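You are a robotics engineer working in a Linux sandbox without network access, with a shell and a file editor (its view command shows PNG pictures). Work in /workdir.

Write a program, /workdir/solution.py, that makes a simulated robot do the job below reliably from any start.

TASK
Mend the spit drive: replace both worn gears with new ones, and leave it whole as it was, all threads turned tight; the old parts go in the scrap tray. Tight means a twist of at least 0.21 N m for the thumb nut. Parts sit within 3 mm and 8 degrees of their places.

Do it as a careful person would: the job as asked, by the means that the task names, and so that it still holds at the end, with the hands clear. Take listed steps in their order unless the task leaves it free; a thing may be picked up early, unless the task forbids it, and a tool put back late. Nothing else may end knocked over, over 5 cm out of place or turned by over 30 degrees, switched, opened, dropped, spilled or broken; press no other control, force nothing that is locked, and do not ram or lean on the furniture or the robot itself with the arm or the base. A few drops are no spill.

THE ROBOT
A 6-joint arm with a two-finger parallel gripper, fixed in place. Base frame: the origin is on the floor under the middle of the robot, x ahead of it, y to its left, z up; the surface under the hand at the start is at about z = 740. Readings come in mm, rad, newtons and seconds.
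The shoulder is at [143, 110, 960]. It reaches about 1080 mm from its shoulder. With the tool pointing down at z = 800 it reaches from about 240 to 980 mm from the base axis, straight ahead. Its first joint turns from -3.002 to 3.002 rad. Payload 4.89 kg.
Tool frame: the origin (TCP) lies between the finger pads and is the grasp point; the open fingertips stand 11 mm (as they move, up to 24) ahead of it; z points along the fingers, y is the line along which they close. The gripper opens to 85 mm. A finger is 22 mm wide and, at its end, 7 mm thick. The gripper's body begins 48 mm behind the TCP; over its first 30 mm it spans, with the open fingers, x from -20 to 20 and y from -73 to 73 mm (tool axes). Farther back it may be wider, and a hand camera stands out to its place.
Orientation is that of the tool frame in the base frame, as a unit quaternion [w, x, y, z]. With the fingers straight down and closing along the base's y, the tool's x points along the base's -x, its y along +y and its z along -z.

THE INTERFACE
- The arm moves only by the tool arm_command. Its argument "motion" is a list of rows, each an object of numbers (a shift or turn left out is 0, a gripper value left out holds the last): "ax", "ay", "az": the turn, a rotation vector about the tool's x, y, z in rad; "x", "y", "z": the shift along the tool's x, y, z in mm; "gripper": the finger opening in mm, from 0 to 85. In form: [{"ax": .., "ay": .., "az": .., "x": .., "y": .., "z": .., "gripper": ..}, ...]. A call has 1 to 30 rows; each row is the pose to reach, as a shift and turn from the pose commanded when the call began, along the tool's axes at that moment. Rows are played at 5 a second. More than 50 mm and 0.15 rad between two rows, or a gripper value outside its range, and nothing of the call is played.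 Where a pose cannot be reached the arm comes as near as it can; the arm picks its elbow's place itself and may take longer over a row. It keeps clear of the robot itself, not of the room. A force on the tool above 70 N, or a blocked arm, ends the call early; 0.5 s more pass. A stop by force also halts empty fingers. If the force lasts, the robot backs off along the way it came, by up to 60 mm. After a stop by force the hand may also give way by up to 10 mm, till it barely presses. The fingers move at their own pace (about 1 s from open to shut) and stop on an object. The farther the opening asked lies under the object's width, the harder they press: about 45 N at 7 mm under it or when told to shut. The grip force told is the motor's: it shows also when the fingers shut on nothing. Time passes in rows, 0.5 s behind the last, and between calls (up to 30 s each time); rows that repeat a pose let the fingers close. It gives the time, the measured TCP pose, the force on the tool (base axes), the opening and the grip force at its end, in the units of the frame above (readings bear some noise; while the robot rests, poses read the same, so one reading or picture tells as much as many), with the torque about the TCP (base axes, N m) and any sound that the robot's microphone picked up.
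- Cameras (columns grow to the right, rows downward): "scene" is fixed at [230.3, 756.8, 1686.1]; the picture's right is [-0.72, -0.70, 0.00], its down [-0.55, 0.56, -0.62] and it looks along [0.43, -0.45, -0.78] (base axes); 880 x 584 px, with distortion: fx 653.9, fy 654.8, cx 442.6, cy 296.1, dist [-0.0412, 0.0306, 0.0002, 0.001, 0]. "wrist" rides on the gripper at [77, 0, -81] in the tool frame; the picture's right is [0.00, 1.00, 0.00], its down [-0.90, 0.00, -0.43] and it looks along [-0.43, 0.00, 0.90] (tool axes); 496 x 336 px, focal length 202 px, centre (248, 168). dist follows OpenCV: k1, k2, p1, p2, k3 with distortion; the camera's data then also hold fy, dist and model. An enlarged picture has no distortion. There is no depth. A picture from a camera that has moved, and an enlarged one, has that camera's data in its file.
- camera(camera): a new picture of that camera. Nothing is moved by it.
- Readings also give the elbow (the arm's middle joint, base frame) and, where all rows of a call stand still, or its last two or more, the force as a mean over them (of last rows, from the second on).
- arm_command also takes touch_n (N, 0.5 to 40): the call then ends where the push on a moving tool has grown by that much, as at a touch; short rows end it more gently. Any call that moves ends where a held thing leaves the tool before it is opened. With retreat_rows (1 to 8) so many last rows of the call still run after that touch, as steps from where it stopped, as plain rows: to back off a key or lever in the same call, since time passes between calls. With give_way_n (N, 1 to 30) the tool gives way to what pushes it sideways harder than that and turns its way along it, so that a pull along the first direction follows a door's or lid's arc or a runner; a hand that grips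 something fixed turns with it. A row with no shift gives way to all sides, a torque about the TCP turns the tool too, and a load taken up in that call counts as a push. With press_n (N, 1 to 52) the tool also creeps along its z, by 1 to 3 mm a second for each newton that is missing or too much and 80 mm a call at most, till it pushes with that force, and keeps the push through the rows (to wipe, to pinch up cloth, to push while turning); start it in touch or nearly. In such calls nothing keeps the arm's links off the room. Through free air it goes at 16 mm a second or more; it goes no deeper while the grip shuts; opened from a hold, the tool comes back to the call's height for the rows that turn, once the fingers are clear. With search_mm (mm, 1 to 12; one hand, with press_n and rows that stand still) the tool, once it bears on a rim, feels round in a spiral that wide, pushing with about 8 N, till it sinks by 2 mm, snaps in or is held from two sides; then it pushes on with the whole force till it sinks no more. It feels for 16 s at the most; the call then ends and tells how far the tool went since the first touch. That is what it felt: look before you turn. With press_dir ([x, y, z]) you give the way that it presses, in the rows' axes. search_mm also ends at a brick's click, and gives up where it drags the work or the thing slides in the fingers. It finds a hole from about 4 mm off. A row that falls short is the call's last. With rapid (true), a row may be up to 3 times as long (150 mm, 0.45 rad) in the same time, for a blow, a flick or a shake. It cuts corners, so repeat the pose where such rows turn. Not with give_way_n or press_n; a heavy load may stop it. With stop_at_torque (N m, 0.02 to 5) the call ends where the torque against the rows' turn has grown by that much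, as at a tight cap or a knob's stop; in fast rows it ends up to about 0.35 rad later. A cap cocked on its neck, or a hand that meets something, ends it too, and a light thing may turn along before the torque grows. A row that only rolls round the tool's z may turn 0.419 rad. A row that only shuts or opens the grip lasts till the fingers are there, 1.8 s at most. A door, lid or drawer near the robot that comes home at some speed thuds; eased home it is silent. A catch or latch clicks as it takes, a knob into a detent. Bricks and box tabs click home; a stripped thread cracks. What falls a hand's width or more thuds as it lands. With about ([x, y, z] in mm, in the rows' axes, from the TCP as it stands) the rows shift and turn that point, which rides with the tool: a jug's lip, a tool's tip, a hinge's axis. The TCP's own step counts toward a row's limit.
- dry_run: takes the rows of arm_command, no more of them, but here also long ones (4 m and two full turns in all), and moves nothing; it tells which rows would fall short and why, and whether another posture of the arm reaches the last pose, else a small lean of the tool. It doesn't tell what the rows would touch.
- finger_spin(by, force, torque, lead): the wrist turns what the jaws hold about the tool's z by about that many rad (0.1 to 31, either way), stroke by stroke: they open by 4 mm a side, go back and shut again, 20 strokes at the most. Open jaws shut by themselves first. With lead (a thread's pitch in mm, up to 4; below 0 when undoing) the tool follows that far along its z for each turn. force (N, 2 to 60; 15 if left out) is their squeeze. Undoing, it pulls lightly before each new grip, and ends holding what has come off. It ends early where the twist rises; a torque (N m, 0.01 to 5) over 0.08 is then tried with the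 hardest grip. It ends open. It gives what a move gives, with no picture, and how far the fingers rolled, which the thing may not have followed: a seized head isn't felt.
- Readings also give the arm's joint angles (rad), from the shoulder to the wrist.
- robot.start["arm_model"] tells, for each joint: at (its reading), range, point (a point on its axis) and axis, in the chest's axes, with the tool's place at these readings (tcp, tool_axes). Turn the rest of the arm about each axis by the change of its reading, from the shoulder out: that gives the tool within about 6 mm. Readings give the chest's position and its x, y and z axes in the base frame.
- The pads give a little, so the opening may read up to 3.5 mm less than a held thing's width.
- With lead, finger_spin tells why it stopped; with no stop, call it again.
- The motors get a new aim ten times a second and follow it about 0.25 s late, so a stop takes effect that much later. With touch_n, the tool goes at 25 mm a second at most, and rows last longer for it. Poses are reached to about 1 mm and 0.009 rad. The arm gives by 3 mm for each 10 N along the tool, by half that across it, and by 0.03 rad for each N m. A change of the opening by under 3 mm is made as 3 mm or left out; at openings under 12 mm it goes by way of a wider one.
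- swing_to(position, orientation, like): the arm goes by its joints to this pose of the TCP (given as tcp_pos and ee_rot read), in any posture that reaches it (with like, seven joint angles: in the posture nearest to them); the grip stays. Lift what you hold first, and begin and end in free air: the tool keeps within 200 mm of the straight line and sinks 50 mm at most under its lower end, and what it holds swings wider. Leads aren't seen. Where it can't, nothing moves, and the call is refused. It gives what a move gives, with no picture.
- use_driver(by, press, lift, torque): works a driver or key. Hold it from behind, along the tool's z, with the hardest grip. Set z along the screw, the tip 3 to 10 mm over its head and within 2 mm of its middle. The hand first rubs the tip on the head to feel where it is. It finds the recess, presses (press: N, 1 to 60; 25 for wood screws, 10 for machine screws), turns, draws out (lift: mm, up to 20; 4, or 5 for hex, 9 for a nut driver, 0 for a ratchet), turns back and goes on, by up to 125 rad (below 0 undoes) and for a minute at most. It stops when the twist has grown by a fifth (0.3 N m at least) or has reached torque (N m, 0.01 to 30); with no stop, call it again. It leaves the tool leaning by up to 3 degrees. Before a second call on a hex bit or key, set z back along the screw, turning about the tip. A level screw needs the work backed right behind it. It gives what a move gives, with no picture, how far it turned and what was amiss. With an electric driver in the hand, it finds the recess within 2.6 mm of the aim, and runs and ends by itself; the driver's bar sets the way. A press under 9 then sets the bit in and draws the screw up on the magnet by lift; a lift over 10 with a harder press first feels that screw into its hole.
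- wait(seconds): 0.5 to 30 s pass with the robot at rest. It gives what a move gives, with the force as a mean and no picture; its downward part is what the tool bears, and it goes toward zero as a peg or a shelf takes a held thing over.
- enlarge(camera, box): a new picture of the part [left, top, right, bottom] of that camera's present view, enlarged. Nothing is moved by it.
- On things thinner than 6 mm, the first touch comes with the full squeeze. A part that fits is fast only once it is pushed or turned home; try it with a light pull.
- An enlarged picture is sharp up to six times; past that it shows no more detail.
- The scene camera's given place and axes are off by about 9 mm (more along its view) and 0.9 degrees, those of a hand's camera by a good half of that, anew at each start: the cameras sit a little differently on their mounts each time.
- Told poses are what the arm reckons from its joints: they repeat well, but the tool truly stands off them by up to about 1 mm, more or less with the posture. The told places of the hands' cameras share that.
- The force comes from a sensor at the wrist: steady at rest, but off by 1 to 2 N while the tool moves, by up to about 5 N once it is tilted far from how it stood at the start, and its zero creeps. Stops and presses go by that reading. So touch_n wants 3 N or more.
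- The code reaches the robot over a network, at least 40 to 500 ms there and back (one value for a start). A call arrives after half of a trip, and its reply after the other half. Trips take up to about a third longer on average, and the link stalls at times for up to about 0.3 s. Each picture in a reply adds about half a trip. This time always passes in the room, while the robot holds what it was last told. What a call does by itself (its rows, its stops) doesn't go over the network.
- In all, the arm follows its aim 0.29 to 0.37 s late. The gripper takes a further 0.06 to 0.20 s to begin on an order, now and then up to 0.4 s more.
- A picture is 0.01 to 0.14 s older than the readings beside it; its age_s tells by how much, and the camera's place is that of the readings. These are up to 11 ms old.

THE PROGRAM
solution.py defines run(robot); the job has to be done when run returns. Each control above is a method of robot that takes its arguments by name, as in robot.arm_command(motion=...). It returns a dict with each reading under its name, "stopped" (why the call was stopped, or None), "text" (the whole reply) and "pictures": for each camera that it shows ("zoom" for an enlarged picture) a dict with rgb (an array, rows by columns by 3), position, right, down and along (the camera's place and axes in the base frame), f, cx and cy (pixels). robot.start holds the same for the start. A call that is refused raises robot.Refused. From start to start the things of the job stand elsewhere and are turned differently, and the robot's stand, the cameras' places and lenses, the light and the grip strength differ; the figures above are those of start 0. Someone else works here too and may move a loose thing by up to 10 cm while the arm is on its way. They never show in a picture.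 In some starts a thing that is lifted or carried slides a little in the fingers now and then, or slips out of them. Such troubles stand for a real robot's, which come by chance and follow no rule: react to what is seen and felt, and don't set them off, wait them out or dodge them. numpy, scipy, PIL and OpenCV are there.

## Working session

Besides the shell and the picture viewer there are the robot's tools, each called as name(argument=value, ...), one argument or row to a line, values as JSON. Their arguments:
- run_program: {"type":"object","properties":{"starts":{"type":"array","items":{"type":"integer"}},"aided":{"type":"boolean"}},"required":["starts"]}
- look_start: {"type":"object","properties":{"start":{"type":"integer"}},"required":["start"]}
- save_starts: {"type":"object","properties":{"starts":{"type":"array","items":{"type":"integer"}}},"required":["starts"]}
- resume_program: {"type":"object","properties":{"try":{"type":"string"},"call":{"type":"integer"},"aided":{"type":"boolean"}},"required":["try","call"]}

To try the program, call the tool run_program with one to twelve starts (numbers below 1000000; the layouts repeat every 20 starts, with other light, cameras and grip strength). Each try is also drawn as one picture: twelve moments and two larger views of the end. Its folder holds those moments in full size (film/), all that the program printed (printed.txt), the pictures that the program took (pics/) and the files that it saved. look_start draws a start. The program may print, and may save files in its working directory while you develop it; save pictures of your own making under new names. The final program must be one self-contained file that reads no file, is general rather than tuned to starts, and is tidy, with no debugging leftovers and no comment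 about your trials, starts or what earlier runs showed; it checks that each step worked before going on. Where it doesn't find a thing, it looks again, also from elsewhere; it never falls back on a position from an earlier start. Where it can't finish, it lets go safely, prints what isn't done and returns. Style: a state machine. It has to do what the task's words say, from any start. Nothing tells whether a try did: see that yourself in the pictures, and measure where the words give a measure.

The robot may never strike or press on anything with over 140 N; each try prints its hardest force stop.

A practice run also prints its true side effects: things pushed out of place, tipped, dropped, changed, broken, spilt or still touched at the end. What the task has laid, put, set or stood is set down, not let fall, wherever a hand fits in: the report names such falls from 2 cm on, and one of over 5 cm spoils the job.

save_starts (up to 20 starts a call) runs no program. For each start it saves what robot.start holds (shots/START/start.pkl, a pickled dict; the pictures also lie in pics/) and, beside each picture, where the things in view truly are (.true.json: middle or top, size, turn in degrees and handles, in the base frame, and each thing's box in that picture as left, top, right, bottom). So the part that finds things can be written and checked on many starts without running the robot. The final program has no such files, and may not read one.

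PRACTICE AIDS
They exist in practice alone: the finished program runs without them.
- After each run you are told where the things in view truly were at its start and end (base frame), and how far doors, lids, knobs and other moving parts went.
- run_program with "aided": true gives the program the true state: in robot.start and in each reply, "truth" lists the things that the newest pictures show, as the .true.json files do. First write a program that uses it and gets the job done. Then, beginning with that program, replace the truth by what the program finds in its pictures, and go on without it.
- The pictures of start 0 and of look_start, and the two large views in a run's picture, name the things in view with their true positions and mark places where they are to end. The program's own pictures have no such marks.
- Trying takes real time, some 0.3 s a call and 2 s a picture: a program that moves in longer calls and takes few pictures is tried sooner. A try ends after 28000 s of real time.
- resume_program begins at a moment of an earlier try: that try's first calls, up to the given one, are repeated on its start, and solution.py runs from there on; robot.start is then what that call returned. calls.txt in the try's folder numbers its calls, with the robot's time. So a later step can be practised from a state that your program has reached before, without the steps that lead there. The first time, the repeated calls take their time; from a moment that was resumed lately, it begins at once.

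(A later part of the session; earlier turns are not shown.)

View /workdir/runs/015_start4/film.png

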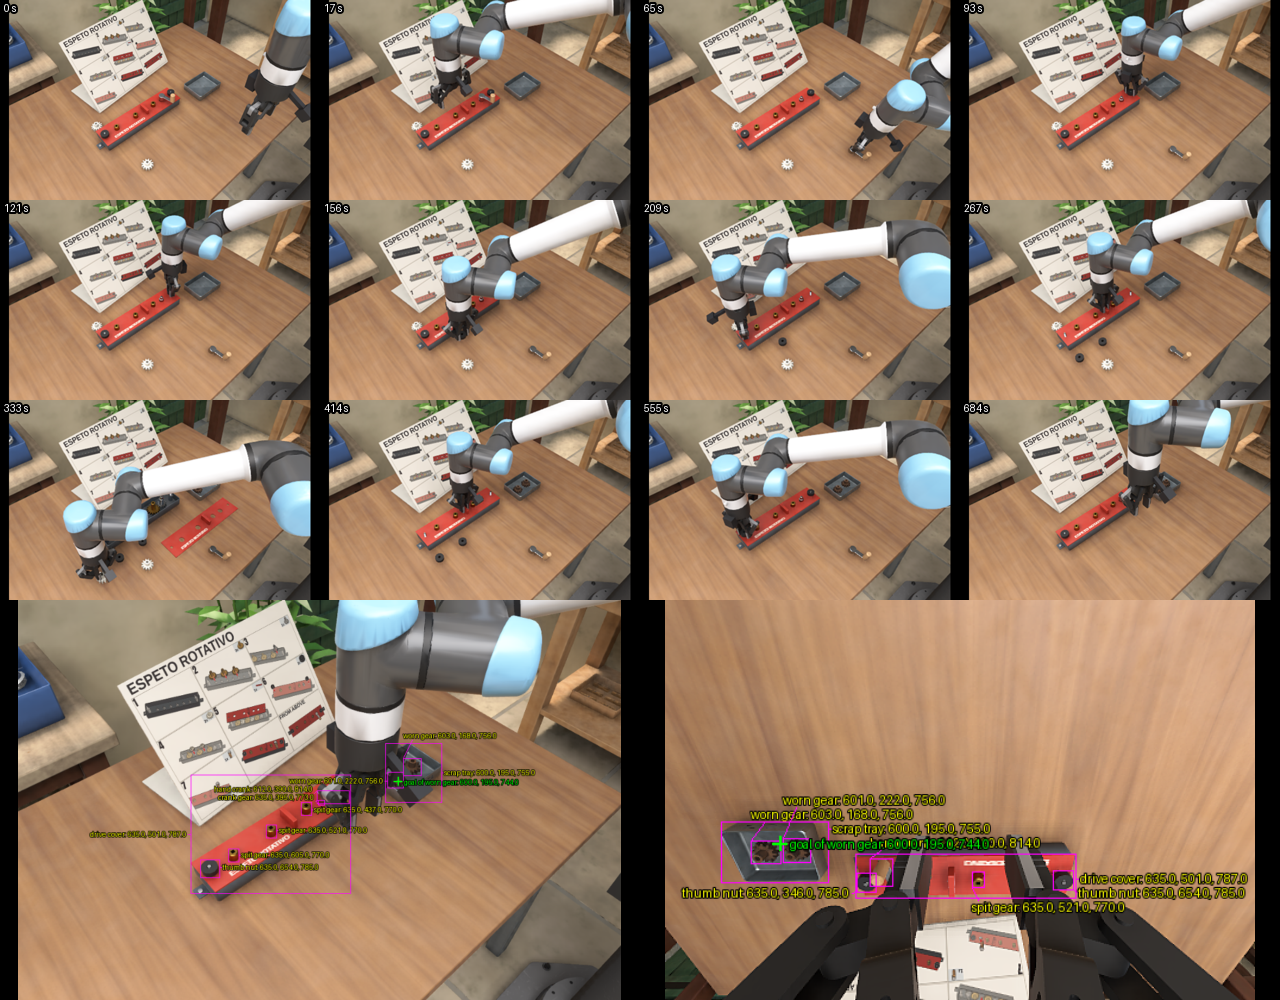

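```bash
cd /workdir && cut -c1-200 runs/015_start4/log.txt | sed -n '141,400p' | grep -v "arm_co 13  \[" | sed 's/stopped in row/stop/; s/the force on the tool changed by as much as was asked.*/TOUCH/'
```

```text
 302.1 #111    . arm_co 5  [278.9 -34.2  86.7] y89.7 t0.3 F [-0.1, -0.1, -0.3] Mz 0.0 w 30.0 
 303.4 #112    . arm_co 3  [305.7 -34.1 149.6] y90.1 t0.3 F [-0.4, -0.3, -0.1] Mz 0.01 w 30.0 
 303.4 #113 ON_TABLE 4 0.5 [305.7 -34.3   0. ] y-0.0 t0.0 170 -> ['[305.4 -34.5   0. ] y0.0 t0.0'] cpu 1.0
 303.4 #113 SIGHT_TRAY -> [305.4 -34.5   0. ] y0.0 t0.0 cpu 1.0
 303.4 #114       fits [(0.76, 0.79), (0.17, 0.77)]
 303.4 #114 INSPECT worn gear -> True [279.3 -34.3   4. ] y22.1 t0.0 | true [279.1 -34.6   4.3] y21.9 t0.0 tilt 0 cpu 0.2
 303.4 #114 FIT_GEAR
 307.4 #115    . arm_co 9  [ 20.8  -0.3 109.5] y90.1 t0.3 F [-0.4, -0.7, 0.0] Mz 0.02 w 44.9 
 307.4 #116       fits [(0.94, 0.88)]
 307.4 #116       fits [(0.99, 0.88)]
 307.4 #116 MESHING_PHASE [21.2  0.2  8. ] y15.0 t0.0 -> 14.867142130450432 cpu 0.1
 309.9 #117    . arm_co 6  [-147.6   78.2   82.9] y90.0 t5.7 F [-0.4, -0.6, 0.1] Mz 0.01 w 30.0 
 309.9 #118       fits [(0.96, 0.73), (0.22, 0.73)]
 309.9 #118 INSPECT new gear -> True [-147.1   78.4    0. ] y-5.4 t0.0 | true [-145.7   79.2    0.3] y-35.1 t0.0 tilt 0 cpu 0.2
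 309.9 #118 GRASP new gear
 312.2 #119    . arm_co 5  [-147.3   76.7   62.8] y90.0 t6.0 F [-0.5, -0.4, 0.1] Mz 0.01 w 30.0 
 313.9 #120    . arm_co 5 {'touch_n': 6} [-147.3   76.6   38.3] y90.0 t6.0 F [0.0, -0.6, 0.4] Mz 0.03 w 30.0 
 315.4 #121    . arm_co 1  [-147.3   76.6   38.3] y90.0 t6.0 F [-0.2, -0.6, 0.5] Mz 0.02 w 15.6 
 317.2 #122    . arm_co 5 {'touch_n': 20} [-147.4   76.9   63.6] y90.0 t6.0 F [-0.2, -0.3, -0.6] Mz 0.0 w 15.6 
 317.2 #122 PARK new gear
 317.2 #122 FREE_SPOT new gear [ 500.  -633.4 -701.5] y5.2 t174.0 -> [-240. -110.    0.] y-5.4 t0.0 cpu 0.0
 323.9 #124    . arm_co 16 {'touch_n': 4} [-240.2 -111.5   38.6] y90.0 t6.1 F [0.1, -0.5, 0.5] Mz 0.02 w 15.6 ['stop 14: TOUCH
 325.3 #125    . arm_co 1  [-240.2 -111.5   38.6] y90.0 t6.1 F [-0.4, -0.6, 0.1] Mz 0.01 w 29.6 
 326.8 #126    . arm_co 4  [-240.2 -111.6   83.5] y90.0 t6.1 F [-0.2, -0.3, -0.8] Mz 0.0 w 29.6 
 328.0 #127    . arm_co 2  [-239.7 -109.6   82.2] y90.0 t0.3 F [-0.5, -0.3, -0.3] Mz 0.02 w 29.6 
 328.0 #128       fits [(0.9, 0.76), (0.23, 0.77)]
 328.0 #128 INSPECT new gear -> True [-239.8 -109.5    0. ] y-5.2 t0.0 | true [-239.  -108.6    0.3] y-35.1 t0.0 tilt 0 cpu 0.1
 328.0 #128 GRASP new gear
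 329.9 #129    . arm_co 5  [-239.4 -109.6   61.1] y90.0 t0.3 F [-0.3, -0.2, 0.7] Mz 0.01 w 29.6 
 331.6 #130    . arm_co 5 {'touch_n': 6} [-239.7 -109.3   36.7] y90.0 t0.4 F [0.0, -0.4, 0.6] Mz 0.03 w 29.6 
 333.1 #131    . arm_co 1  [-239.7 -109.3   36.9] y90.0 t0.4 F [0.4, -0.5, 0.8] Mz 0.03 w 15.6 
 334.9 #132    . arm_co 5 {'touch_n': 20} [-239.8 -109.5   62. ] y90.0 t0.4 F [-0.3, -0.1, -0.4] Mz 0.01 w 15.6 
 334.9 #132 INSERT new gear [21.2  0.2  8. ] y14.9 t0.0 58
 338.4 #133    . arm_co 14  [ 21.4   0.4 110.2] y79.9 t0.3 F [0.0, 0.2, 0.2] Mz 0.01 w 15.6 
 338.4 #134       fits [(0.9, 0.49), (0.25, 0.46)]
 338.4 #134 SIGHT_HELD new gear -> [21.4  0.2 73.4] y-15.1 t0.4 rel [ 0.1 -0.2 36.8] | true [22.2 -0.1 73.3] y-45.1 t0.0 tilt 0 cpu 0.1
 340.8 #135    . arm_co 7  [21.1  0.3 62.2] y79.9 t0.3 F [-0.2, -0.4, 0.4] Mz 0.02 w 15.6 
 343.7 #136    . arm_co 11 {'touch_n': 12} [20.7  0.6 44.9] y79.9 t0.6 F [-1.2, -0.8, 3.7] Mz 0.02 w 15.6 
 345.0 #137    . arm_co 1  [20.8  0.9 43.3] y79.9 t0.8 F [-0.4, -0.3, 0.7] Mz 0.02 w 29.6 
 346.6 #138    . arm_co 4  [21.2  0.2 88.1] y79.9 t0.8 F [-0.2, -0.1, -0.2] Mz -0.01 w 29.6 
 346.6 #139       fits [(0.91, 0.76), (0.19, 0.77)]
 346.6 #139 INSPECT new gear 6 (10, 10, 10, 5, 5, 30) -> True [21.2  0.3  7.9] y15.3 t0.2 | true [22.2 -0.1  8.3] y-45.1 t0.0 tilt 0 cpu 0.1
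 346.6 #139 SCRAP_GEAR
 348.3 #140    . arm_co 4  [-63.1   0.3  90.5] y90.1 t0.3 F [-0.2, -0.4, 0.1] Mz 0.03 w 29.6 
 348.3 #141       fits [(0.75, 0.75), (0.15, 0.77)]
 348.3 #141 INSPECT worn gear -> True [-62.8  -0.1   8. ] y15.0 t0.0 | true [-61.8   0.1   8.3] y14.9 t0.0 tilt 0 cpu 0.1
 348.3 #141 GRASP worn gear -7.386217541654403
 350.4 #142    . arm_co 6  [-62.8  -0.2  69.1] y82.6 t0.2 F [-0.3, -0.2, 0.6] Mz 0.03 w 29.6 
 352.2 #143    . arm_co 5 {'touch_n': 6} [-63.2   0.2  45.4] y82.6 t0.2 F [-0.2, 0.0, 0.4] Mz 0.03 w 29.6 
 353.7 #144    . arm_co 1  [-63.2   0.2  45.3] y82.6 t0.2 F [-0.3, -0.1, 0.3] Mz 0.03 w 14.8 
 357.2 #145    . arm_co 14 {'touch_n': 20} [-63.3  -0.  110.8] y82.6 t0.2 F [-0.4, -0.2, -0.4] Mz 0.01 w 14.8 
 360.2 #146    . arm_co 11  [305.2 -34.5 149.7] y90.0 t0.2 F [-0.2, 0.2, 0.1] Mz 0.01 w 14.8 
 360.2 #147 ON_TABLE 4 0.5 [305.4 -34.5   0. ] y0.0 t0.0 170 -> ['[305.4 -32.2   0. ] y-0.2 t0.0'] cpu 0.7
 360.2 #147 SIGHT_TRAY -> [305.4 -32.2   0. ] y-0.2 t0.0 cpu 0.7
 362.3 #148    . arm_co 3  [332.5 -31.9  80.6] y89.9 t0.0 F [-0.6, 0.1, 0.3] Mz 0.02 w 14.8 
 365.4 #149    . arm_co 16 {'touch_n': 4} [332.4 -31.7  41.1] y89.9 t0.0 F [0.0, -0.6, 0.8] Mz 0.02 w 14.8 ['stop 13: TOUCH
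 366.8 #150    . arm_co 1  [332.4 -31.7  41.1] y89.9 t0.0 F [0.2, -0.4, 0.5] Mz 0.02 w 30.0 
 368.3 #151    . arm_co 4  [332.5 -32.   86. ] y89.9 t0.0 F [-0.4, 0.0, -0.4] Mz 0.0 w 30.0 
 369.6 #152    . arm_co 3  [305.4 -32.5 150.4] y89.9 t0.0 F [0.0, -0.5, -0.4] Mz 0.0 w 30.0 
 369.6 #153 ON_TABLE 4 0.5 [305.4 -32.2   0. ] y-0.2 t0.0 170 -> ['[305.5 -34.4   0. ] y-0.0 t0.0'] cpu 1.1
 369.6 #153 SIGHT_TRAY -> [305.5 -34.4   0. ] y-0.0 t0.0 cpu 1.1
 369.6 #154       fits [(0.82, 0.78)]
 369.6 #154 INSPECT worn gear -> True [332.6 -31.7   4. ] y22.3 t0.0 | true [333.1 -32.7   4.3] y21.9 t0.0 tilt 0 cpu 0.2
 369.6 #154 FIT_GEAR
 374.0 #155    . arm_co 11  [-62.8  -1.2 110.6] y89.9 t0.1 F [-0.5, -0.3, 0.1] Mz 0.02 w 44.9 
 374.0 #156       fits [(0.98, 0.88)]
 374.0 #156       fits [(0.98, 0.88)]
 374.0 #156 MESHING_PHASE [-62.8  -0.1   8. ] y15.0 t0.0 -> 15.026606817797116 cpu 0.1
 376.1 #157    . arm_co 6  [-102.5 -168.6   82.7] y89.9 t0.2 F [0.0, -0.1, 0.2] Mz 0.03 w 30.0 
 376.1 #158       fits [(0.93, 0.76), (0.2, 0.75)]
 376.1 #158 INSPECT new gear -> True [-102.4 -168.5    0. ] y8.7 t0.0 | true [-101.1 -167.9    0.3] y-81.1 t0.0 tilt 0 cpu 0.2
 376.1 #158 GRASP new gear
 378.2 #159    . arm_co 5  [-102.1 -169.    61.6] y89.9 t0.2 F [-0.3, -0.1, 0.5] Mz 0.01 w 30.0 
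 379.9 #160    . arm_co 5 {'touch_n': 6} [-101.9 -168.9   37.8] y90.2 t0.0 F [-0.7, 0.0, 0.2] Mz 0.02 w 30.0 
 381.4 #161    . arm_co 1  [-102.  -169.1   37. ] y90.2 t0.0 F [-0.3, -0.1, 0.3] Mz 0.02 w 15.6 
 383.2 #162    . arm_co 5 {'touch_n': 20} [-102.3 -168.7   62. ] y90.2 t0.0 F [-0.3, 0.0, -0.5] Mz -0.01 w 15.6 
 383.2 #162 INSERT new gear [-62.8  -0.1   8. ] y15.0 t0.0 58
 386.1 #163    . arm_co 11  [-62.9   0.4 110.9] y96.5 t0.1 F [-0.8, -0.4, -0.1] Mz 0.02 w 15.6 
 386.1 #164       fits [(0.92, 0.49), (0.24, 0.42)]
 386.1 #164 SIGHT_HELD new gear -> [-62.9   1.   74. ] y15.4 t0.4 rel [-0.5 -0.1 36.9] | true [-61.8   1.1  74.3] y-75.1 t0.0 tilt 0 cpu 0.1
 388.5 #165    . arm_co 7  [-63.5  -0.3  62.6] y96.5 t0.5 F [-0.6, 0.0, 0.3] Mz 0.02 w 15.6 
 391.4 #166    . arm_co 11 {'touch_n': 12} [-63.5  -0.3  45. ] y96.1 t0.5 F [-0.8, -0.7, 2.9] Mz 0.01 w 15.6 
 392.7 #167    . arm_co 1  [-63.5  -0.4  44.1] y96.1 t0.5 F [-0.6, -0.2, 0.7] Mz 0.01 w 29.6 
 394.3 #168    . arm_co 4  [-63.   -0.7  89. ] y96.1 t0.5 F [-0.5, -0.5, -0.4] Mz 0.0 w 29.6 
 394.3 #169       fits [(0.9, 0.76), (0.18, 0.74)]
 394.3 #169 INSPECT new gear 6 (10, 10, 10, 5, 5, 30) -> True [-63.3   0.3   7.9] y14.9 t0.2 | true [-61.8   0.1   8.3] y-75.1 t0.0 tilt 0 cpu 0.1
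 394.3 #169 FIT_COVER
 398.4 #171       fits [(0.91, 0.93), (0.35, 0.95)]
 398.4 #171 INSPECT cover -> True [ 160.  -169.9    0. ] y-0.2 t0.0 | true [ 160.9 -170.4    0.3] y-0.1 t0.0 tilt 0 cpu 0.1
 398.4 #171 GRASP cover
 400.4 #172    . arm_co 5  [ 181.  -169.8   53.6] y90.0 t0.3 F [0.2, -0.2, 0.7] Mz 0.02 w 23.7 
 402.1 #173    . arm_co 5 {'touch_n': 6} [ 180.9 -169.6   29.7] y90.0 t0.2 F [0.0, -0.2, 0.4] Mz 0.02 w 23.7 
 403.6 #174    . arm_co 1  [ 180.9 -169.6   29.5] y90.0 t0.2 F [-1.0, -0.5, 1.0] Mz 0.06 w 10.0 
 405.4 #175    . arm_co 5 {'touch_n': 20} [ 181.3 -170.1   54.2] y90.0 t0.2 F [-0.3, -0.3, -3.0] Mz 0.02 w 10.0 
 405.4 #175 INSERT cover [ 0.  0. 34.] y0.0 t0.0 40
 408.6 #176    . arm_co 12  [ 21.   -0.3 111.7] y90.0 t0.2 F [-0.7, -0.1, -2.3] Mz 0.02 w 10.0 
 408.6 #177       fits [(0.73, 0.7), (0.43, 0.71)]
 408.6 #177 SIGHT_HELD cover -> [ 0.  -0.7 82.2] y-0.3 t0.1 rel [ 0.4 20.9 29.6] | true [ 1.2 -0.  82.3] y-0.1 t0.0 tilt 0 cpu 0.1
 410.5 #178    . arm_co 5  [20.3  0.6 89.3] y90.0 t0.2 F [-0.5, 0.0, -1.5] Mz 0.03 w 10.0 
 414.2 #179    . arm_co 15 {'touch_n': 12} [20.4  0.9 63.6] y90.5 t0.1 F [-0.3, -0.7, 1.2] Mz -0.02 w 10.0 
 415.6 #180    . arm_co 1  [20.3  0.7 62.7] y90.5 t0.1 F [-0.1, 0.1, 0.7] Mz 0.01 w 24.4 
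 417.1 #181    . arm_co 4  [ 20.6   0.3 107.6] y90.5 t0.1 F [-0.1, -0.5, 0.1] Mz 0.0 w 24.4 
 417.1 #182       fits [(0.78, 0.93)]
 417.1 #182 INSPECT cover 6 (10, 10, 10, 5, 5, 30) -> True [-0.5  0.  34.2] y0.1 t0.5 | true [ 0.2 -0.  34.3] y-0.1 t0.0 tilt 0 cpu 0.1
 417.1 #182 FIT_NUT
 419.0 #183    . arm_co 5  [-60.  -89.5  71.9] y90.0 t0.1 F [0.1, -0.4, 0.4] Mz 0.01 w 43.2 
 419.0 #184       fits [(0.98, 0.84), (0.14, 0.84)]
 419.0 #184 INSPECT thumb nut -> True [-60.3 -89.4   0. ] y-112.4 t0.0 | true [-59.  -88.9   0.3] y-22.1 t0.0 tilt 0 cpu 0.1
 419.0 #184 GRASP thumb nut
 420.9 #185    . arm_co 5  [-59.9 -89.2  50.5] y89.9 t0.1 F [-0.3, -0.1, 0.6] Mz 0.02 w 43.2 
 422.7 #186    . arm_co 5 {'touch_n': 6} [-60.  -89.4  27.2] y89.9 t0.1 F [-0.5, -0.2, 0.9] Mz 0.02 w 43.2 
 424.2 #187    . arm_co 1  [-60.  -89.4  27.2] y89.9 t0.1 F [-0.4, -0.5, 0.9] Mz 0.03 w 27.6 
 425.9 #188    . arm_co 5 {'touch_n': 20} [-60.4 -89.3  52. ] y89.9 t0.1 F [-0.1, 0.2, -0.2] Mz 0.0 w 27.6 
 425.9 #188 INSERT thumb nut [154.2   0.1  44. ] y0.0 t0.0 28
 429.1 #189    . arm_co 12  [154.5   0.6 106.9] y82.7 t0.0 F [-0.6, 0.4, 0.1] Mz 0.01 w 27.6 
 429.1 #190       fits [(0.96, 0.7), (0.42, 0.75)]
 429.1 #190 SIGHT_HELD thumb nut -> [154.7   0.8  79.9] y-119.7 t0.4 rel [-0.3 -0.2 27. ] | true [155.2   0.7  80.3] y-30.1 t0.0 tilt 0 cpu 0.1
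 430.8 #191    . arm_co 4  [153.8   0.4  88.9] y82.2 t0.1 F [0.1, -0.2, 0.2] Mz 0.03 w 27.6 
 433.9 #192    . arm_co 11 {'touch_n': 8} [154.3  -0.4  71.5] y82.2 t0.1 F [-0.5, -0.9, 1.0] Mz 0.03 w 27.6 ['stop 11: TOUCH
 433.9 #192 SCREW_ON thumb nut
 435.2 #193    . arm_co 1  [154.3  -0.4  71.6] y82.2 t0.1 F [-0.1, -0.3, 0.3] Mz 0.03 w 42.8 
 436.4 #194    . arm_co 2  [154.3  -0.4  71.6] y82.2 t0.1 F [-0.1, -0.5, 0.2] Mz 0.02 w 42.8 
 437.3 #195    . arm_co 1 {'touch_n': 6} [154.8   0.6  66.7] y82.2 t0.1 F [-0.4, -0.1, 0.3] Mz 0.02 w 42.8 
 441.2 #196    . arm_co 9  [154.2  -0.   65.8] y-157.3 t0.2 F [-2.5, -1.2, 0.2] Mz 0.03 w 29.6 
 444.0 #197    . arm_co 10 {'stop_at_torque': 0.12} [153.9  -0.1  65.2] y-22.4 t0.2 F [-0.9, 0.1, 2.9] Mz 0.05 w 29.6 
 451.4 #199    . arm_co 10 {'stop_at_torque': 0.12} [154.    0.2  65.4] y-22.4 t0.3 F [-2.6, 1.6, 2.8] Mz 0.04 w 29.6 
 458.5 #201    . arm_co 10 {'stop_at_torque': 0.12} [154.1   0.2  65.6] y-22.3 t0.2 F [-0.5, -0.3, 2.7] Mz 0.04 w 29.6 
 465.6 #203    . arm_co 10 {'stop_at_torque': 0.12} [154.    0.2  65.3] y-22.4 t0.2 F [-1.1, -0.1, 2.7] Mz 0.05 w 29.6 
 473.1 #205    . arm_co 10 {'stop_at_torque': 0.12} [154.   -0.   65.3] y-22.4 t0.3 F [-0.9, -0.2, 2.7] Mz 0.04 w 29.2 
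 480.1 #207    . arm_co 10 {'stop_at_torque': 0.12} [154.2   0.2  65.5] y-22.4 t0.1 F [-0.8, -0.3, 2.8] Mz 0.04 w 29.2 
 487.6 #209    . arm_co 10 {'stop_at_torque': 0.12} [153.8  -0.   65.4] y-22.4 t0.1 F [-0.4, -0.3, 3.1] Mz 0.04 w 29.2 
 494.6 #211    . arm_co 10 {'stop_at_torque': 0.12} [154.1  -0.   65.6] y-22.5 t0.2 F [-2.3, 1.9, 3.3] Mz 0.05 w 29.2 
 501.7 #213    . arm_co 10 {'stop_at_torque': 0.12} [154.   -0.   65.1] y-22.4 t0.2 F [-3.4, 0.9, 2.3] Mz 0.04 w 29.2 
 508.2 #215    . arm_co 10 {'stop_at_torque': 0.12} [154.3   0.1  65.2] y63.5 t0.1 F [-0.5, 0.1, 0.1] Mz -0.49 w 27.6 ['stop 8: the torque grew by the amount asked; the commanded pose is now
 511.1 #216    . arm_co 5  [154.2   0.1  65.3] y110.6 t0.1 F [0.2, -1.0, 0.5] Mz -0.2 w 27.9 
 524.1 #217    . finger 0 {'by': 1.2, 'force': 25, 'torque': 0.55, 'lead': 1.15} [154.3   0.3  65.4] y104.0 t0.6 F [-0.2, -0.1, 0.1] Mz 0.01 w 42.0 ['fingers rolled: 0.0', 'strokes: 2', 'stopped: the 
 525.0 #218    . arm_co 1  [154.3   0.3  65.4] y104.0 t0.6 F [-0.3, -0.1, 0.3] Mz 0.01 w 42.0 
 526.6 #219    . arm_co 4  [154.3   0.1 109.3] y104.0 t0.1 F [0.1, -0.4, 0.2] Mz 0.0 w 42.0 
 526.6 #220       fits [(1.0, 0.82), (0.14, 0.84)]
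 526.6 #220 INSPECT thumb nut 6 (10, 10, 10, 5, 5, 30) -> True [154.3  -0.   37. ] y4.1 t0.2 | true [155.2  -0.3  37.3] y-56.1 t0.0 tilt 0 cpu 0.1
 526.6 #220 FIT_NUT
 530.3 #221    . arm_co 14  [-160.2  -89.1   71.9] y89.9 t0.2 F [-0.2, -0.2, 1.0] Mz 0.02 w 42.0 
 530.3 #222       fits [(0.98, 0.84), (0.15, 0.82)]
 530.3 #222 INSPECT thumb nut -> True [-159.2  -89.5    0. ] y-112.1 t0.0 | true [-158.   -88.7    0.3] y-22.1 t0.0 tilt 0 cpu 0.1
 530.3 #222 GRASP thumb nut
 532.2 #223    . arm_co 5  [-159.3  -88.8   51.2] y89.9 t0.1 F [-0.3, -0.3, 0.7] Mz 0.03 w 42.0 
 533.9 #224    . arm_co 5 {'touch_n': 6} [-159.5  -88.3   27.2] y89.9 t0.1 F [-0.3, -0.4, 0.9] Mz 0.01 w 42.0 
 535.5 #225    . arm_co 1  [-159.5  -88.3   27.2] y89.9 t0.1 F [-0.3, -0.6, 0.7] Mz 0.03 w 27.6 
 537.2 #226    . arm_co 5 {'touch_n': 20} [-159.1  -89.    52.3] y89.9 t0.1 F [-0.6, 0.0, 0.1] Mz 0.0 w 27.6 
 537.2 #226 INSERT thumb nut [-153.7   -0.1   44. ] y-0.1 t0.0 28
 539.8 #227    . arm_co 9  [-153.7    0.7  107.2] y82.0 t0.2 F [-0.4, 0.1, 0.4] Mz 0.03 w 27.6 
 539.8 #228       fits [(0.94, 0.7), (0.94, 0.7)]
 539.8 #228 SIGHT_HELD thumb nut -> [-153.7   -0.4   80.2] y-119.9 t0.2 rel [ 1.  -0.2 27. ] | true [-152.8    0.2   80.3] y-30.1 t0.0 tilt 0 cpu 0.1
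 541.4 #229    . arm_co 4  [-153.5    1.6   89.3] y81.5 t0.2 F [-0.3, -0.4, 0.4] Mz 0.03 w 27.6 
 544.0 #230    . arm_co 11 {'touch_n': 8} [-153.8    1.4   79.8] y81.5 t0.2 F [-0.4, -0.1, 0.3] Mz 0.02 w 27.6 ['stop 10: TOUCH
 545.2 #231    . arm_co 2  [-154.5    0.5   84.4] y81.5 t0.2 F [-0.4, -0.2, 0.0] Mz 0.01 w 27.6 
 547.8 #232    . arm_co 9 {'touch_n': 8} [-153.9    0.7   71.6] y81.5 t0.2 F [0.1, -0.2, 0.8] Mz 0.03 w 27.6 ['stop 9: TOUCH
 547.8 #232 SCREW_ON thumb nut
 549.1 #233    . arm_co 1  [-154.8   -0.2   71.8] y81.5 t0.2 F [-0.4, -0.3, 0.7] Mz 0.02 w 42.8 
 550.2 #234    . arm_co 2  [-153.3   -0.1   71.6] y81.5 t0.2 F [-0.2, -0.1, 0.5] Mz 0.01 w 42.8 
 551.2 #235    . arm_co 1 {'touch_n': 6} [-153.    -0.2   66.9] y81.5 t0.2 F [-0.8, -0.3, 0.6] Mz 0.03 w 42.8 
 554.7 #236    . arm_co 9  [-153.5    0.2   66.3] y-157.3 t0.3 F [0.4, 0.7, 0.3] Mz 0.04 w 29.6 
 557.5 #237    . arm_co 10 {'stop_at_torque': 0.12} [-154.9   -0.    65.3] y-22.5 t0.3 F [-0.1, 3.4, 1.7] Mz 0.04 w 29.6 
 564.9 #239    . arm_co 10 {'stop_at_torque': 0.12} [-154.3   -0.3   65.3] y-22.3 t0.2 F [-2.6, 0.6, 2.5] Mz 0.06 w 29.6 
 572.2 #241    . arm_co 10 {'stop_at_torque': 0.12} [-154.5   -0.3   64.9] y-22.3 t0.2 F [-3.0, 1.2, 0.5] Mz 0.03 w 29.6 
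 579.5 #243    . arm_co 10 {'stop_at_torque': 0.12} [-154.1   -0.2   65.4] y-22.5 t0.1 F [-3.3, 0.9, 1.6] Mz 0.05 w 29.2 
 586.9 #245    . arm_co 10 {'stop_at_torque': 0.12} [-154.3   -0.1   65.5] y-22.4 t0.1 F [-2.1, 1.7, 2.8] Mz 0.04 w 29.2 
 594.6 #247    . arm_co 10 {'stop_at_torque': 0.12} [-154.6   -0.    65.5] y-22.4 t0.0 F [-2.9, 1.4, 2.2] Mz 0.05 w 29.2 
 601.9 #249    . arm_co 10 {'stop_at_torque': 0.12} [-154.2   -0.2   65.2] y-22.3 t0.1 F [-3.0, 1.5, 2.3] Mz 0.05 w 29.2 
 609.3 #251    . arm_co 10 {'stop_at_torque': 0.12} [-154.4    0.2   65.4] y-22.4 t0.2 F [0.2, 4.5, 2.5] Mz 0.04 w 29.2 
 617.4 #253    . arm_co 10 {'stop_at_torque': 0.12} [-154.7   -0.1   65.7] y-22.4 t0.1 F [-0.6, 4.6, 2.1] Mz 0.04 w 29.2 
 624.4 #255    . arm_co 10 {'stop_at_torque': 0.12} [-153.7    0.6   65.5] y62.3 t0.0 F [2.9, 0.1, 0.5] Mz -0.35 w 27.6 ['stop 8: the torque grew by the amount asked; the commanded pose is n
 627.4 #256    . arm_co 5  [-154.3   -0.2   64.9] y112.5 t0.3 F [1.4, -2.7, 1.2] Mz -0.1 w 27.9 
 640.5 #257    . finger 0 {'by': 1.2, 'force': 25, 'torque': 0.55, 'lead': 1.15} [-154.2   -0.3   64.9] y102.1 t0.2 F [-0.3, -0.4, 0.5] Mz 0.03 w 41.6 ['fingers rolled: 0.122', 'strokes: 2', 'stopped:
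 641.4 #258    . arm_co 1  [-154.2   -0.3   64.9] y102.1 t0.2 F [-0.2, -0.3, 0.4] Mz 0.03 w 41.6 
 643.0 #259    . arm_co 4  [-153.2    0.1  108.9] y102.1 t0.2 F [-0.5, -0.1, 0.1] Mz 0.02 w 41.6 
 643.0 #260       fits [(1.0, 0.82), (0.24, 0.82)]
 643.0 #260 INSPECT thumb nut 6 (10, 10, 10, 5, 5, 30) -> True [-153.8   -0.3   37. ] y3.1 t0.2 | true [-152.8    0.2   37.3] y-57.1 t0.0 tilt 0 cpu 0.1
 643.0 #260 FIT_CRANK
 646.1 #261    . arm_co 11  [ 102.  -277.2   73.8] y104.5 t16.1 F [-0.2, 0.0, 0.4] Mz 0.01 w 37.6 
 646.1 #262       fits [(0.83, 0.98), (0.49, 0.99)]
 646.1 #262 INSPECT crank -> True [ 100.  -270.3    3. ] y14.8 t16.5 | true [ 108.6 -299.3  -11.7] y14.9 t0.0 tilt 16 cpu 0.2
 646.1 #262 GRASP crank
 648.0 #263    . arm_co 5  [ 104.5 -284.    51.3] y104.4 t16.5 F [-0.5, -0.8, 0.5] Mz 0.03 w 37.6 
 649.8 #264    . arm_co 5 {'touch_n': 6} [ 102.1 -277.    28. ] y104.7 t16.5 F [-0.4, -0.6, 0.6] Mz 0.04 w 37.6 
 651.3 #265    . arm_co 1  [ 102.2 -277.    27.9] y104.6 t16.5 F [-0.6, -0.7, 0.6] Mz 0.02 w 24.1 
 653.0 #266    . arm_co 5 {'touch_n': 20} [ 102.4 -277.4   53.5] y104.6 t16.5 F [0.2, -0.4, -0.9] Mz 0.01 w 24.1 
 653.0 #266 INSERT crank [105.   0.  48.] y14.4 t0.0 30
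 655.6 #267    . arm_co 9  [105.2   0.1 112.4] y104.5 t0.1 F [-0.3, -0.2, -0.2] Mz 0.02 w 24.1 
 655.6 #268       fits [(0.83, 0.92), (0.56, 0.81)]
 655.6 #268 SIGHT_HELD crank -> [105.4   0.5  86.5] y14.7 t0.9 rel [-0.2 -0.3 25.9] | true [111.1 -21.3  87.3] y14.9 t0.0 tilt 1 cpu 0.1
 657.5 #269    . arm_co 5  [104.7  -0.2  91.4] y104.5 t0.9 F [-0.1, -0.1, 0.3] Mz 0.03 w 24.1 
 660.5 #270    . arm_co 11 {'touch_n': 12} [104.7   0.7  74.9] y104.0 t0.9 F [-0.3, -0.7, 5.4] Mz 0.02 w 24.1 
 662.2 #271    . arm_co 1  [104.7   0.7  74.9] y104.0 t0.9 F [0.0, -0.2, 0.8] Mz 0.01 w 38.0 
 663.7 #272    . arm_co 4  [105.4  -0.1 117.8] y104.0 t0.9 F [-0.3, -0.7, 0.2] Mz 0.0 w 38.0 
 663.7 #272 PRESS_HOME crank
 664.9 #273    . arm_co 2  [104.9  -0.2 120.5] y104.4 t0.3 F [-0.5, -0.2, 0.5] Mz 0.0 w 38.0 
 666.4 #274    . arm_co 1  [104.9  -0.2 120.5] y104.4 t0.3 F [-0.3, -0.1, 0.6] Mz 0.0 w 0.0 
 667.8 #275    . arm_co 3  [104.8   0.1 100.5] y104.4 t0.3 F [0.0, -0.4, 1.3] Mz 0.03 w 0.0 
 670.7 #276    . arm_co 11  [104.4   1.5  91.7] y104.4 t0.3 F [1.3, -0.7, 15.0] Mz 0.02 w 0.0 
 672.0 #277    . arm_co 3  [104.1   1.8  91.5] y104.4 t0.3 F [-0.9, -1.4, 23.2] Mz 0.03 w 0.0 
 673.4 #278    . arm_co 3  [104.7   1.7  90.5] y104.4 t0.4 F [-0.4, -1.6, 29.2] Mz 0.01 w 0.0 ['heard: snap']
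 675.3 #279    . arm_co 6  [105.1   0.2 125.9] y104.4 t0.3 F [0.0, -0.3, 0.0] Mz 0.01 w 0.0 
 676.8 #280    . arm_co 1  [105.1   0.2 126. ] y104.4 t0.3 F [0.0, -0.2, -0.2] Mz 0.0 w 38.0 
 676.8 #281       fits [(0.86, 0.97), (0.51, 0.97)]
 676.8 #281 INSPECT crank 6 (10, 10, 10, 5, 5, 30) -> True [105.   -0.3  48.2] y12.6 t1.9 | true [111.1 -23.3  47.3] y12.9 t0.0 tilt 1 cpu 0.1
 676.8 #281 CHECK
 679.2 #282    . arm_co 7  [305.6 -34.1 150.2] y90.0 t0.3 F [-0.3, -0.1, 0.7] Mz 0.02 w 38.0 
 679.2 #283 ON_TABLE 4 0.5 [305.5 -34.4   0. ] y-0.0 t0.0 170 -> ['[305.4 -34.5   0. ] y-0.0 t0.0'] cpu 0.9
 679.2 #283 SIGHT_TRAY -> [305.4 -34.5   0. ] y-0.0 t0.0 cpu 1.0
 679.2 #284       fits [(0.77, 0.79), (0.13, 0.78)]
 679.2 #284 INSPECT worn gear 20 -> True [279.2 -34.4   4. ] y22.1 t0.0 | true [279.1 -34.6   4.3] y21.9 t0.0 tilt 0 cpu 0.2
 679.2 #285       fits [(0.79, 0.78), (0.14, 0.78)]
 679.2 #285 INSPECT worn gear 20 -> True [332.6 -31.7   4. ] y22.4 t0.0 | true [333.1 -32.7   4.3] y21.9 t0.0 tilt 0 cpu 0.2
 683.8 #286    . arm_co 11  [  -0.2 -200.7  259.2] y90.0 t0.3 F [0.3, -0.8, 0.5] Mz 0.01 w 38.0 
 683.8 #286 PRINT The spit drive is mended.
```

```bash
cd /workdir && head -14 runs/015_start2/log.txt | cut -c1-200; ls runs/015_start2/pics | head -30; head -12 runs/015_start6/log.txt | cut -c1-200;  cat ortho.py | head -50
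```

```text
   0.0 #0 FIND_DRIVE
   0.0 #1 MEASURE_DRIVE
   5.5 #2    . arm_co 11  [-229.8 -149.9  284.3] y89.8 t0.2 F [-0.5, -0.4, -0.6] Mz -0.02 w 85.1 
   9.0 #4    . arm_co 13  [ 170.3 -150.4  284.6] y89.8 t0.1 F [0.0, 0.6, 0.2] Mz -0.01 w 85.1 
  13.0 #7    . arm_co 12  [-21.1  -0.2 139.9] y169.9 t0.2 F [-0.4, -0.1, -0.1] Mz -0.03 w 85.1 
  16.3 #9    . arm_co 12  [-21.3  -0.2 140.2] y90.0 t0.3 F [0.0, -0.1, 0.1] Mz -0.03 w 85.1 
  19.6 #11    . arm_co 12  [-21.4  -0.1 140.4] y10.2 t0.3 F [-0.1, 0.3, -0.4] Mz -0.02 w 85.1 
  19.6 #12 PRINT Setback while trying to measure the drive: the drive does not show in a close picture
  19.6 #12 RECOVER
  20.9 #13    . arm_co 1  [-21.4  -0.1 140.4] y10.2 t0.3 F [-0.1, 0.2, -0.5] Mz -0.02 w 85.1 
  22.1 #14    . arm_co 2  [-21.4  -0.1 140.4] y10.2 t0.3 F [0.0, 0.3, -0.6] Mz -0.02 w 85.1 
  22.1 #14 MEASURE_DRIVE
  26.2 #15    . arm_co 17  [-230.1 -149.5  285.3] y90.0 t0.1 F [0.1, -0.5, -0.8] Mz -0.01 w 85.1 
  29.9 #17    . arm_co 14  [ 170.1 -149.9  285.4] y89.9 t0.3 F [-0.3, 0.1, -0.7] Mz 0.0 w 85.1 
000_scene.json
000_scene.png
000_wrist.json
000_wrist.png
001_scene.json
001_scene.png
004_wrist.json
004_wrist.png
006_wrist.json
006_wrist.png
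007_scene.json
007_scene.png
009_zoom.json
009_zoom.png
012_zoom.json
012_zoom.png
014_zoom.json
014_zoom.png
019_wrist.json
019_wrist.png
022_wrist.json
022_wrist.png
023_scene.json
023_scene.png
025_zoom.json
025_zoom.png
028_zoom.json
028_zoom.png
030_zoom.json
030_zoom.png
   0.0 #0 FIND_DRIVE
   0.0 #1 MEASURE_DRIVE
   7.9 #2    . arm_co 21  [-229.9 -149.5  285.6] y90.1 t0.3 F [-0.4, -0.4, 0.1] Mz -0.01 w 85.1 
  11.8 #4    . arm_co 13  [ 170.3 -150.3  284.4] y90.1 t0.2 F [0.4, 0.1, 0.2] Mz 0.0 w 85.1 
  16.5 #7    . arm_co 12  [-21.3   0.4 140.4] y169.8 t0.1 F [0.0, -0.1, 0.6] Mz 0.03 w 85.1 
  20.2 #9    . arm_co 12  [-21.1   0.5 140. ] y89.8 t0.1 F [0.0, -0.2, 0.2] Mz 0.0 w 85.1 
  23.8 #11    . arm_co 12  [-21.1   0.6 140.2] y10.1 t0.1 F [0.1, -0.3, 0.4] Mz 0.0 w 85.1 
  23.8 #12 PRINT Setback while trying to measure the drive: the drive does not show in a close picture
  23.8 #12 RECOVER
  25.5 #13    . arm_co 1  [-21.1   0.6 140.2] y10.2 t0.1 F [0.0, -0.4, 0.5] Mz -0.01 w 85.1 
  26.8 #14    . arm_co 2  [-21.1   0.6 140.1] y10.2 t0.1 F [0.1, -0.1, 0.4] Mz 0.0 w 85.1 
  26.8 #14 MEASURE_DRIVE
from main import *
import pickle
def load(f,mount=Pose(),**kw):
    p=pickle.load(open(f'/workdir/runs/{f}.pkl','rb')); v=View(p,mount,**kw); v.rgb=p['rgb']; v.p=p; return v
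def ortho(v,pose,half,k):
    t=(np.arange(int(2*half*k))+0.5)/k-half
    X,Y=np.meshgrid(t,-t); P=pose(np.dstack([X,Y,0*X]))
    im=cv2.remap(v.rgb,v.project(P).astype('f4'),None,cv2.INTER_CUBIC)[...,::-1].copy()
    for g in range(-int(half)//5*5,int(half)+1,5):
        for h in range(-int(half)//5*5,int(half)+1,5): cv2.circle(im,(int((g+half)*k),int((half-h)*k)),1,(0,255,0),-1)
    return im
def draw(v,model,pose,k=2,reach=2):
    im=cv2.resize(v.rgb[...,::-1],None,fx=k,fy=k,interpolation=cv2.INTER_CUBIC)
    vis=v.shows(pose(model.edges[:,:3])); eye=pose.inverse()(v.camera.p)
    for s in model.solids: vis&=~s.hides(model.edges[:,:3],eye)
    pts,n,f,_=v.match(model,pose,reach)
    for u in v.project(pose(model.edges[vis,:3])): cv2.circle(im,tuple(int(x) for x in (u+.5)*k),1,(255,0,255),-1)
    for u in v.project(pose(pts)): cv2.circle(im,tuple(int(x) for x in (u+.5)*k),1,(0,255,0),-1)
    return im
def tr(v,name,near=None):
    c=[t for t in v.p['truth'] if t['name']==name and 'centre' in t]
    near=v.p['tcp'] if near is None else near
    return min(c,key=lambda t:np.linalg.norm(np.array(t['centre'][:2])-near[:2]))
```

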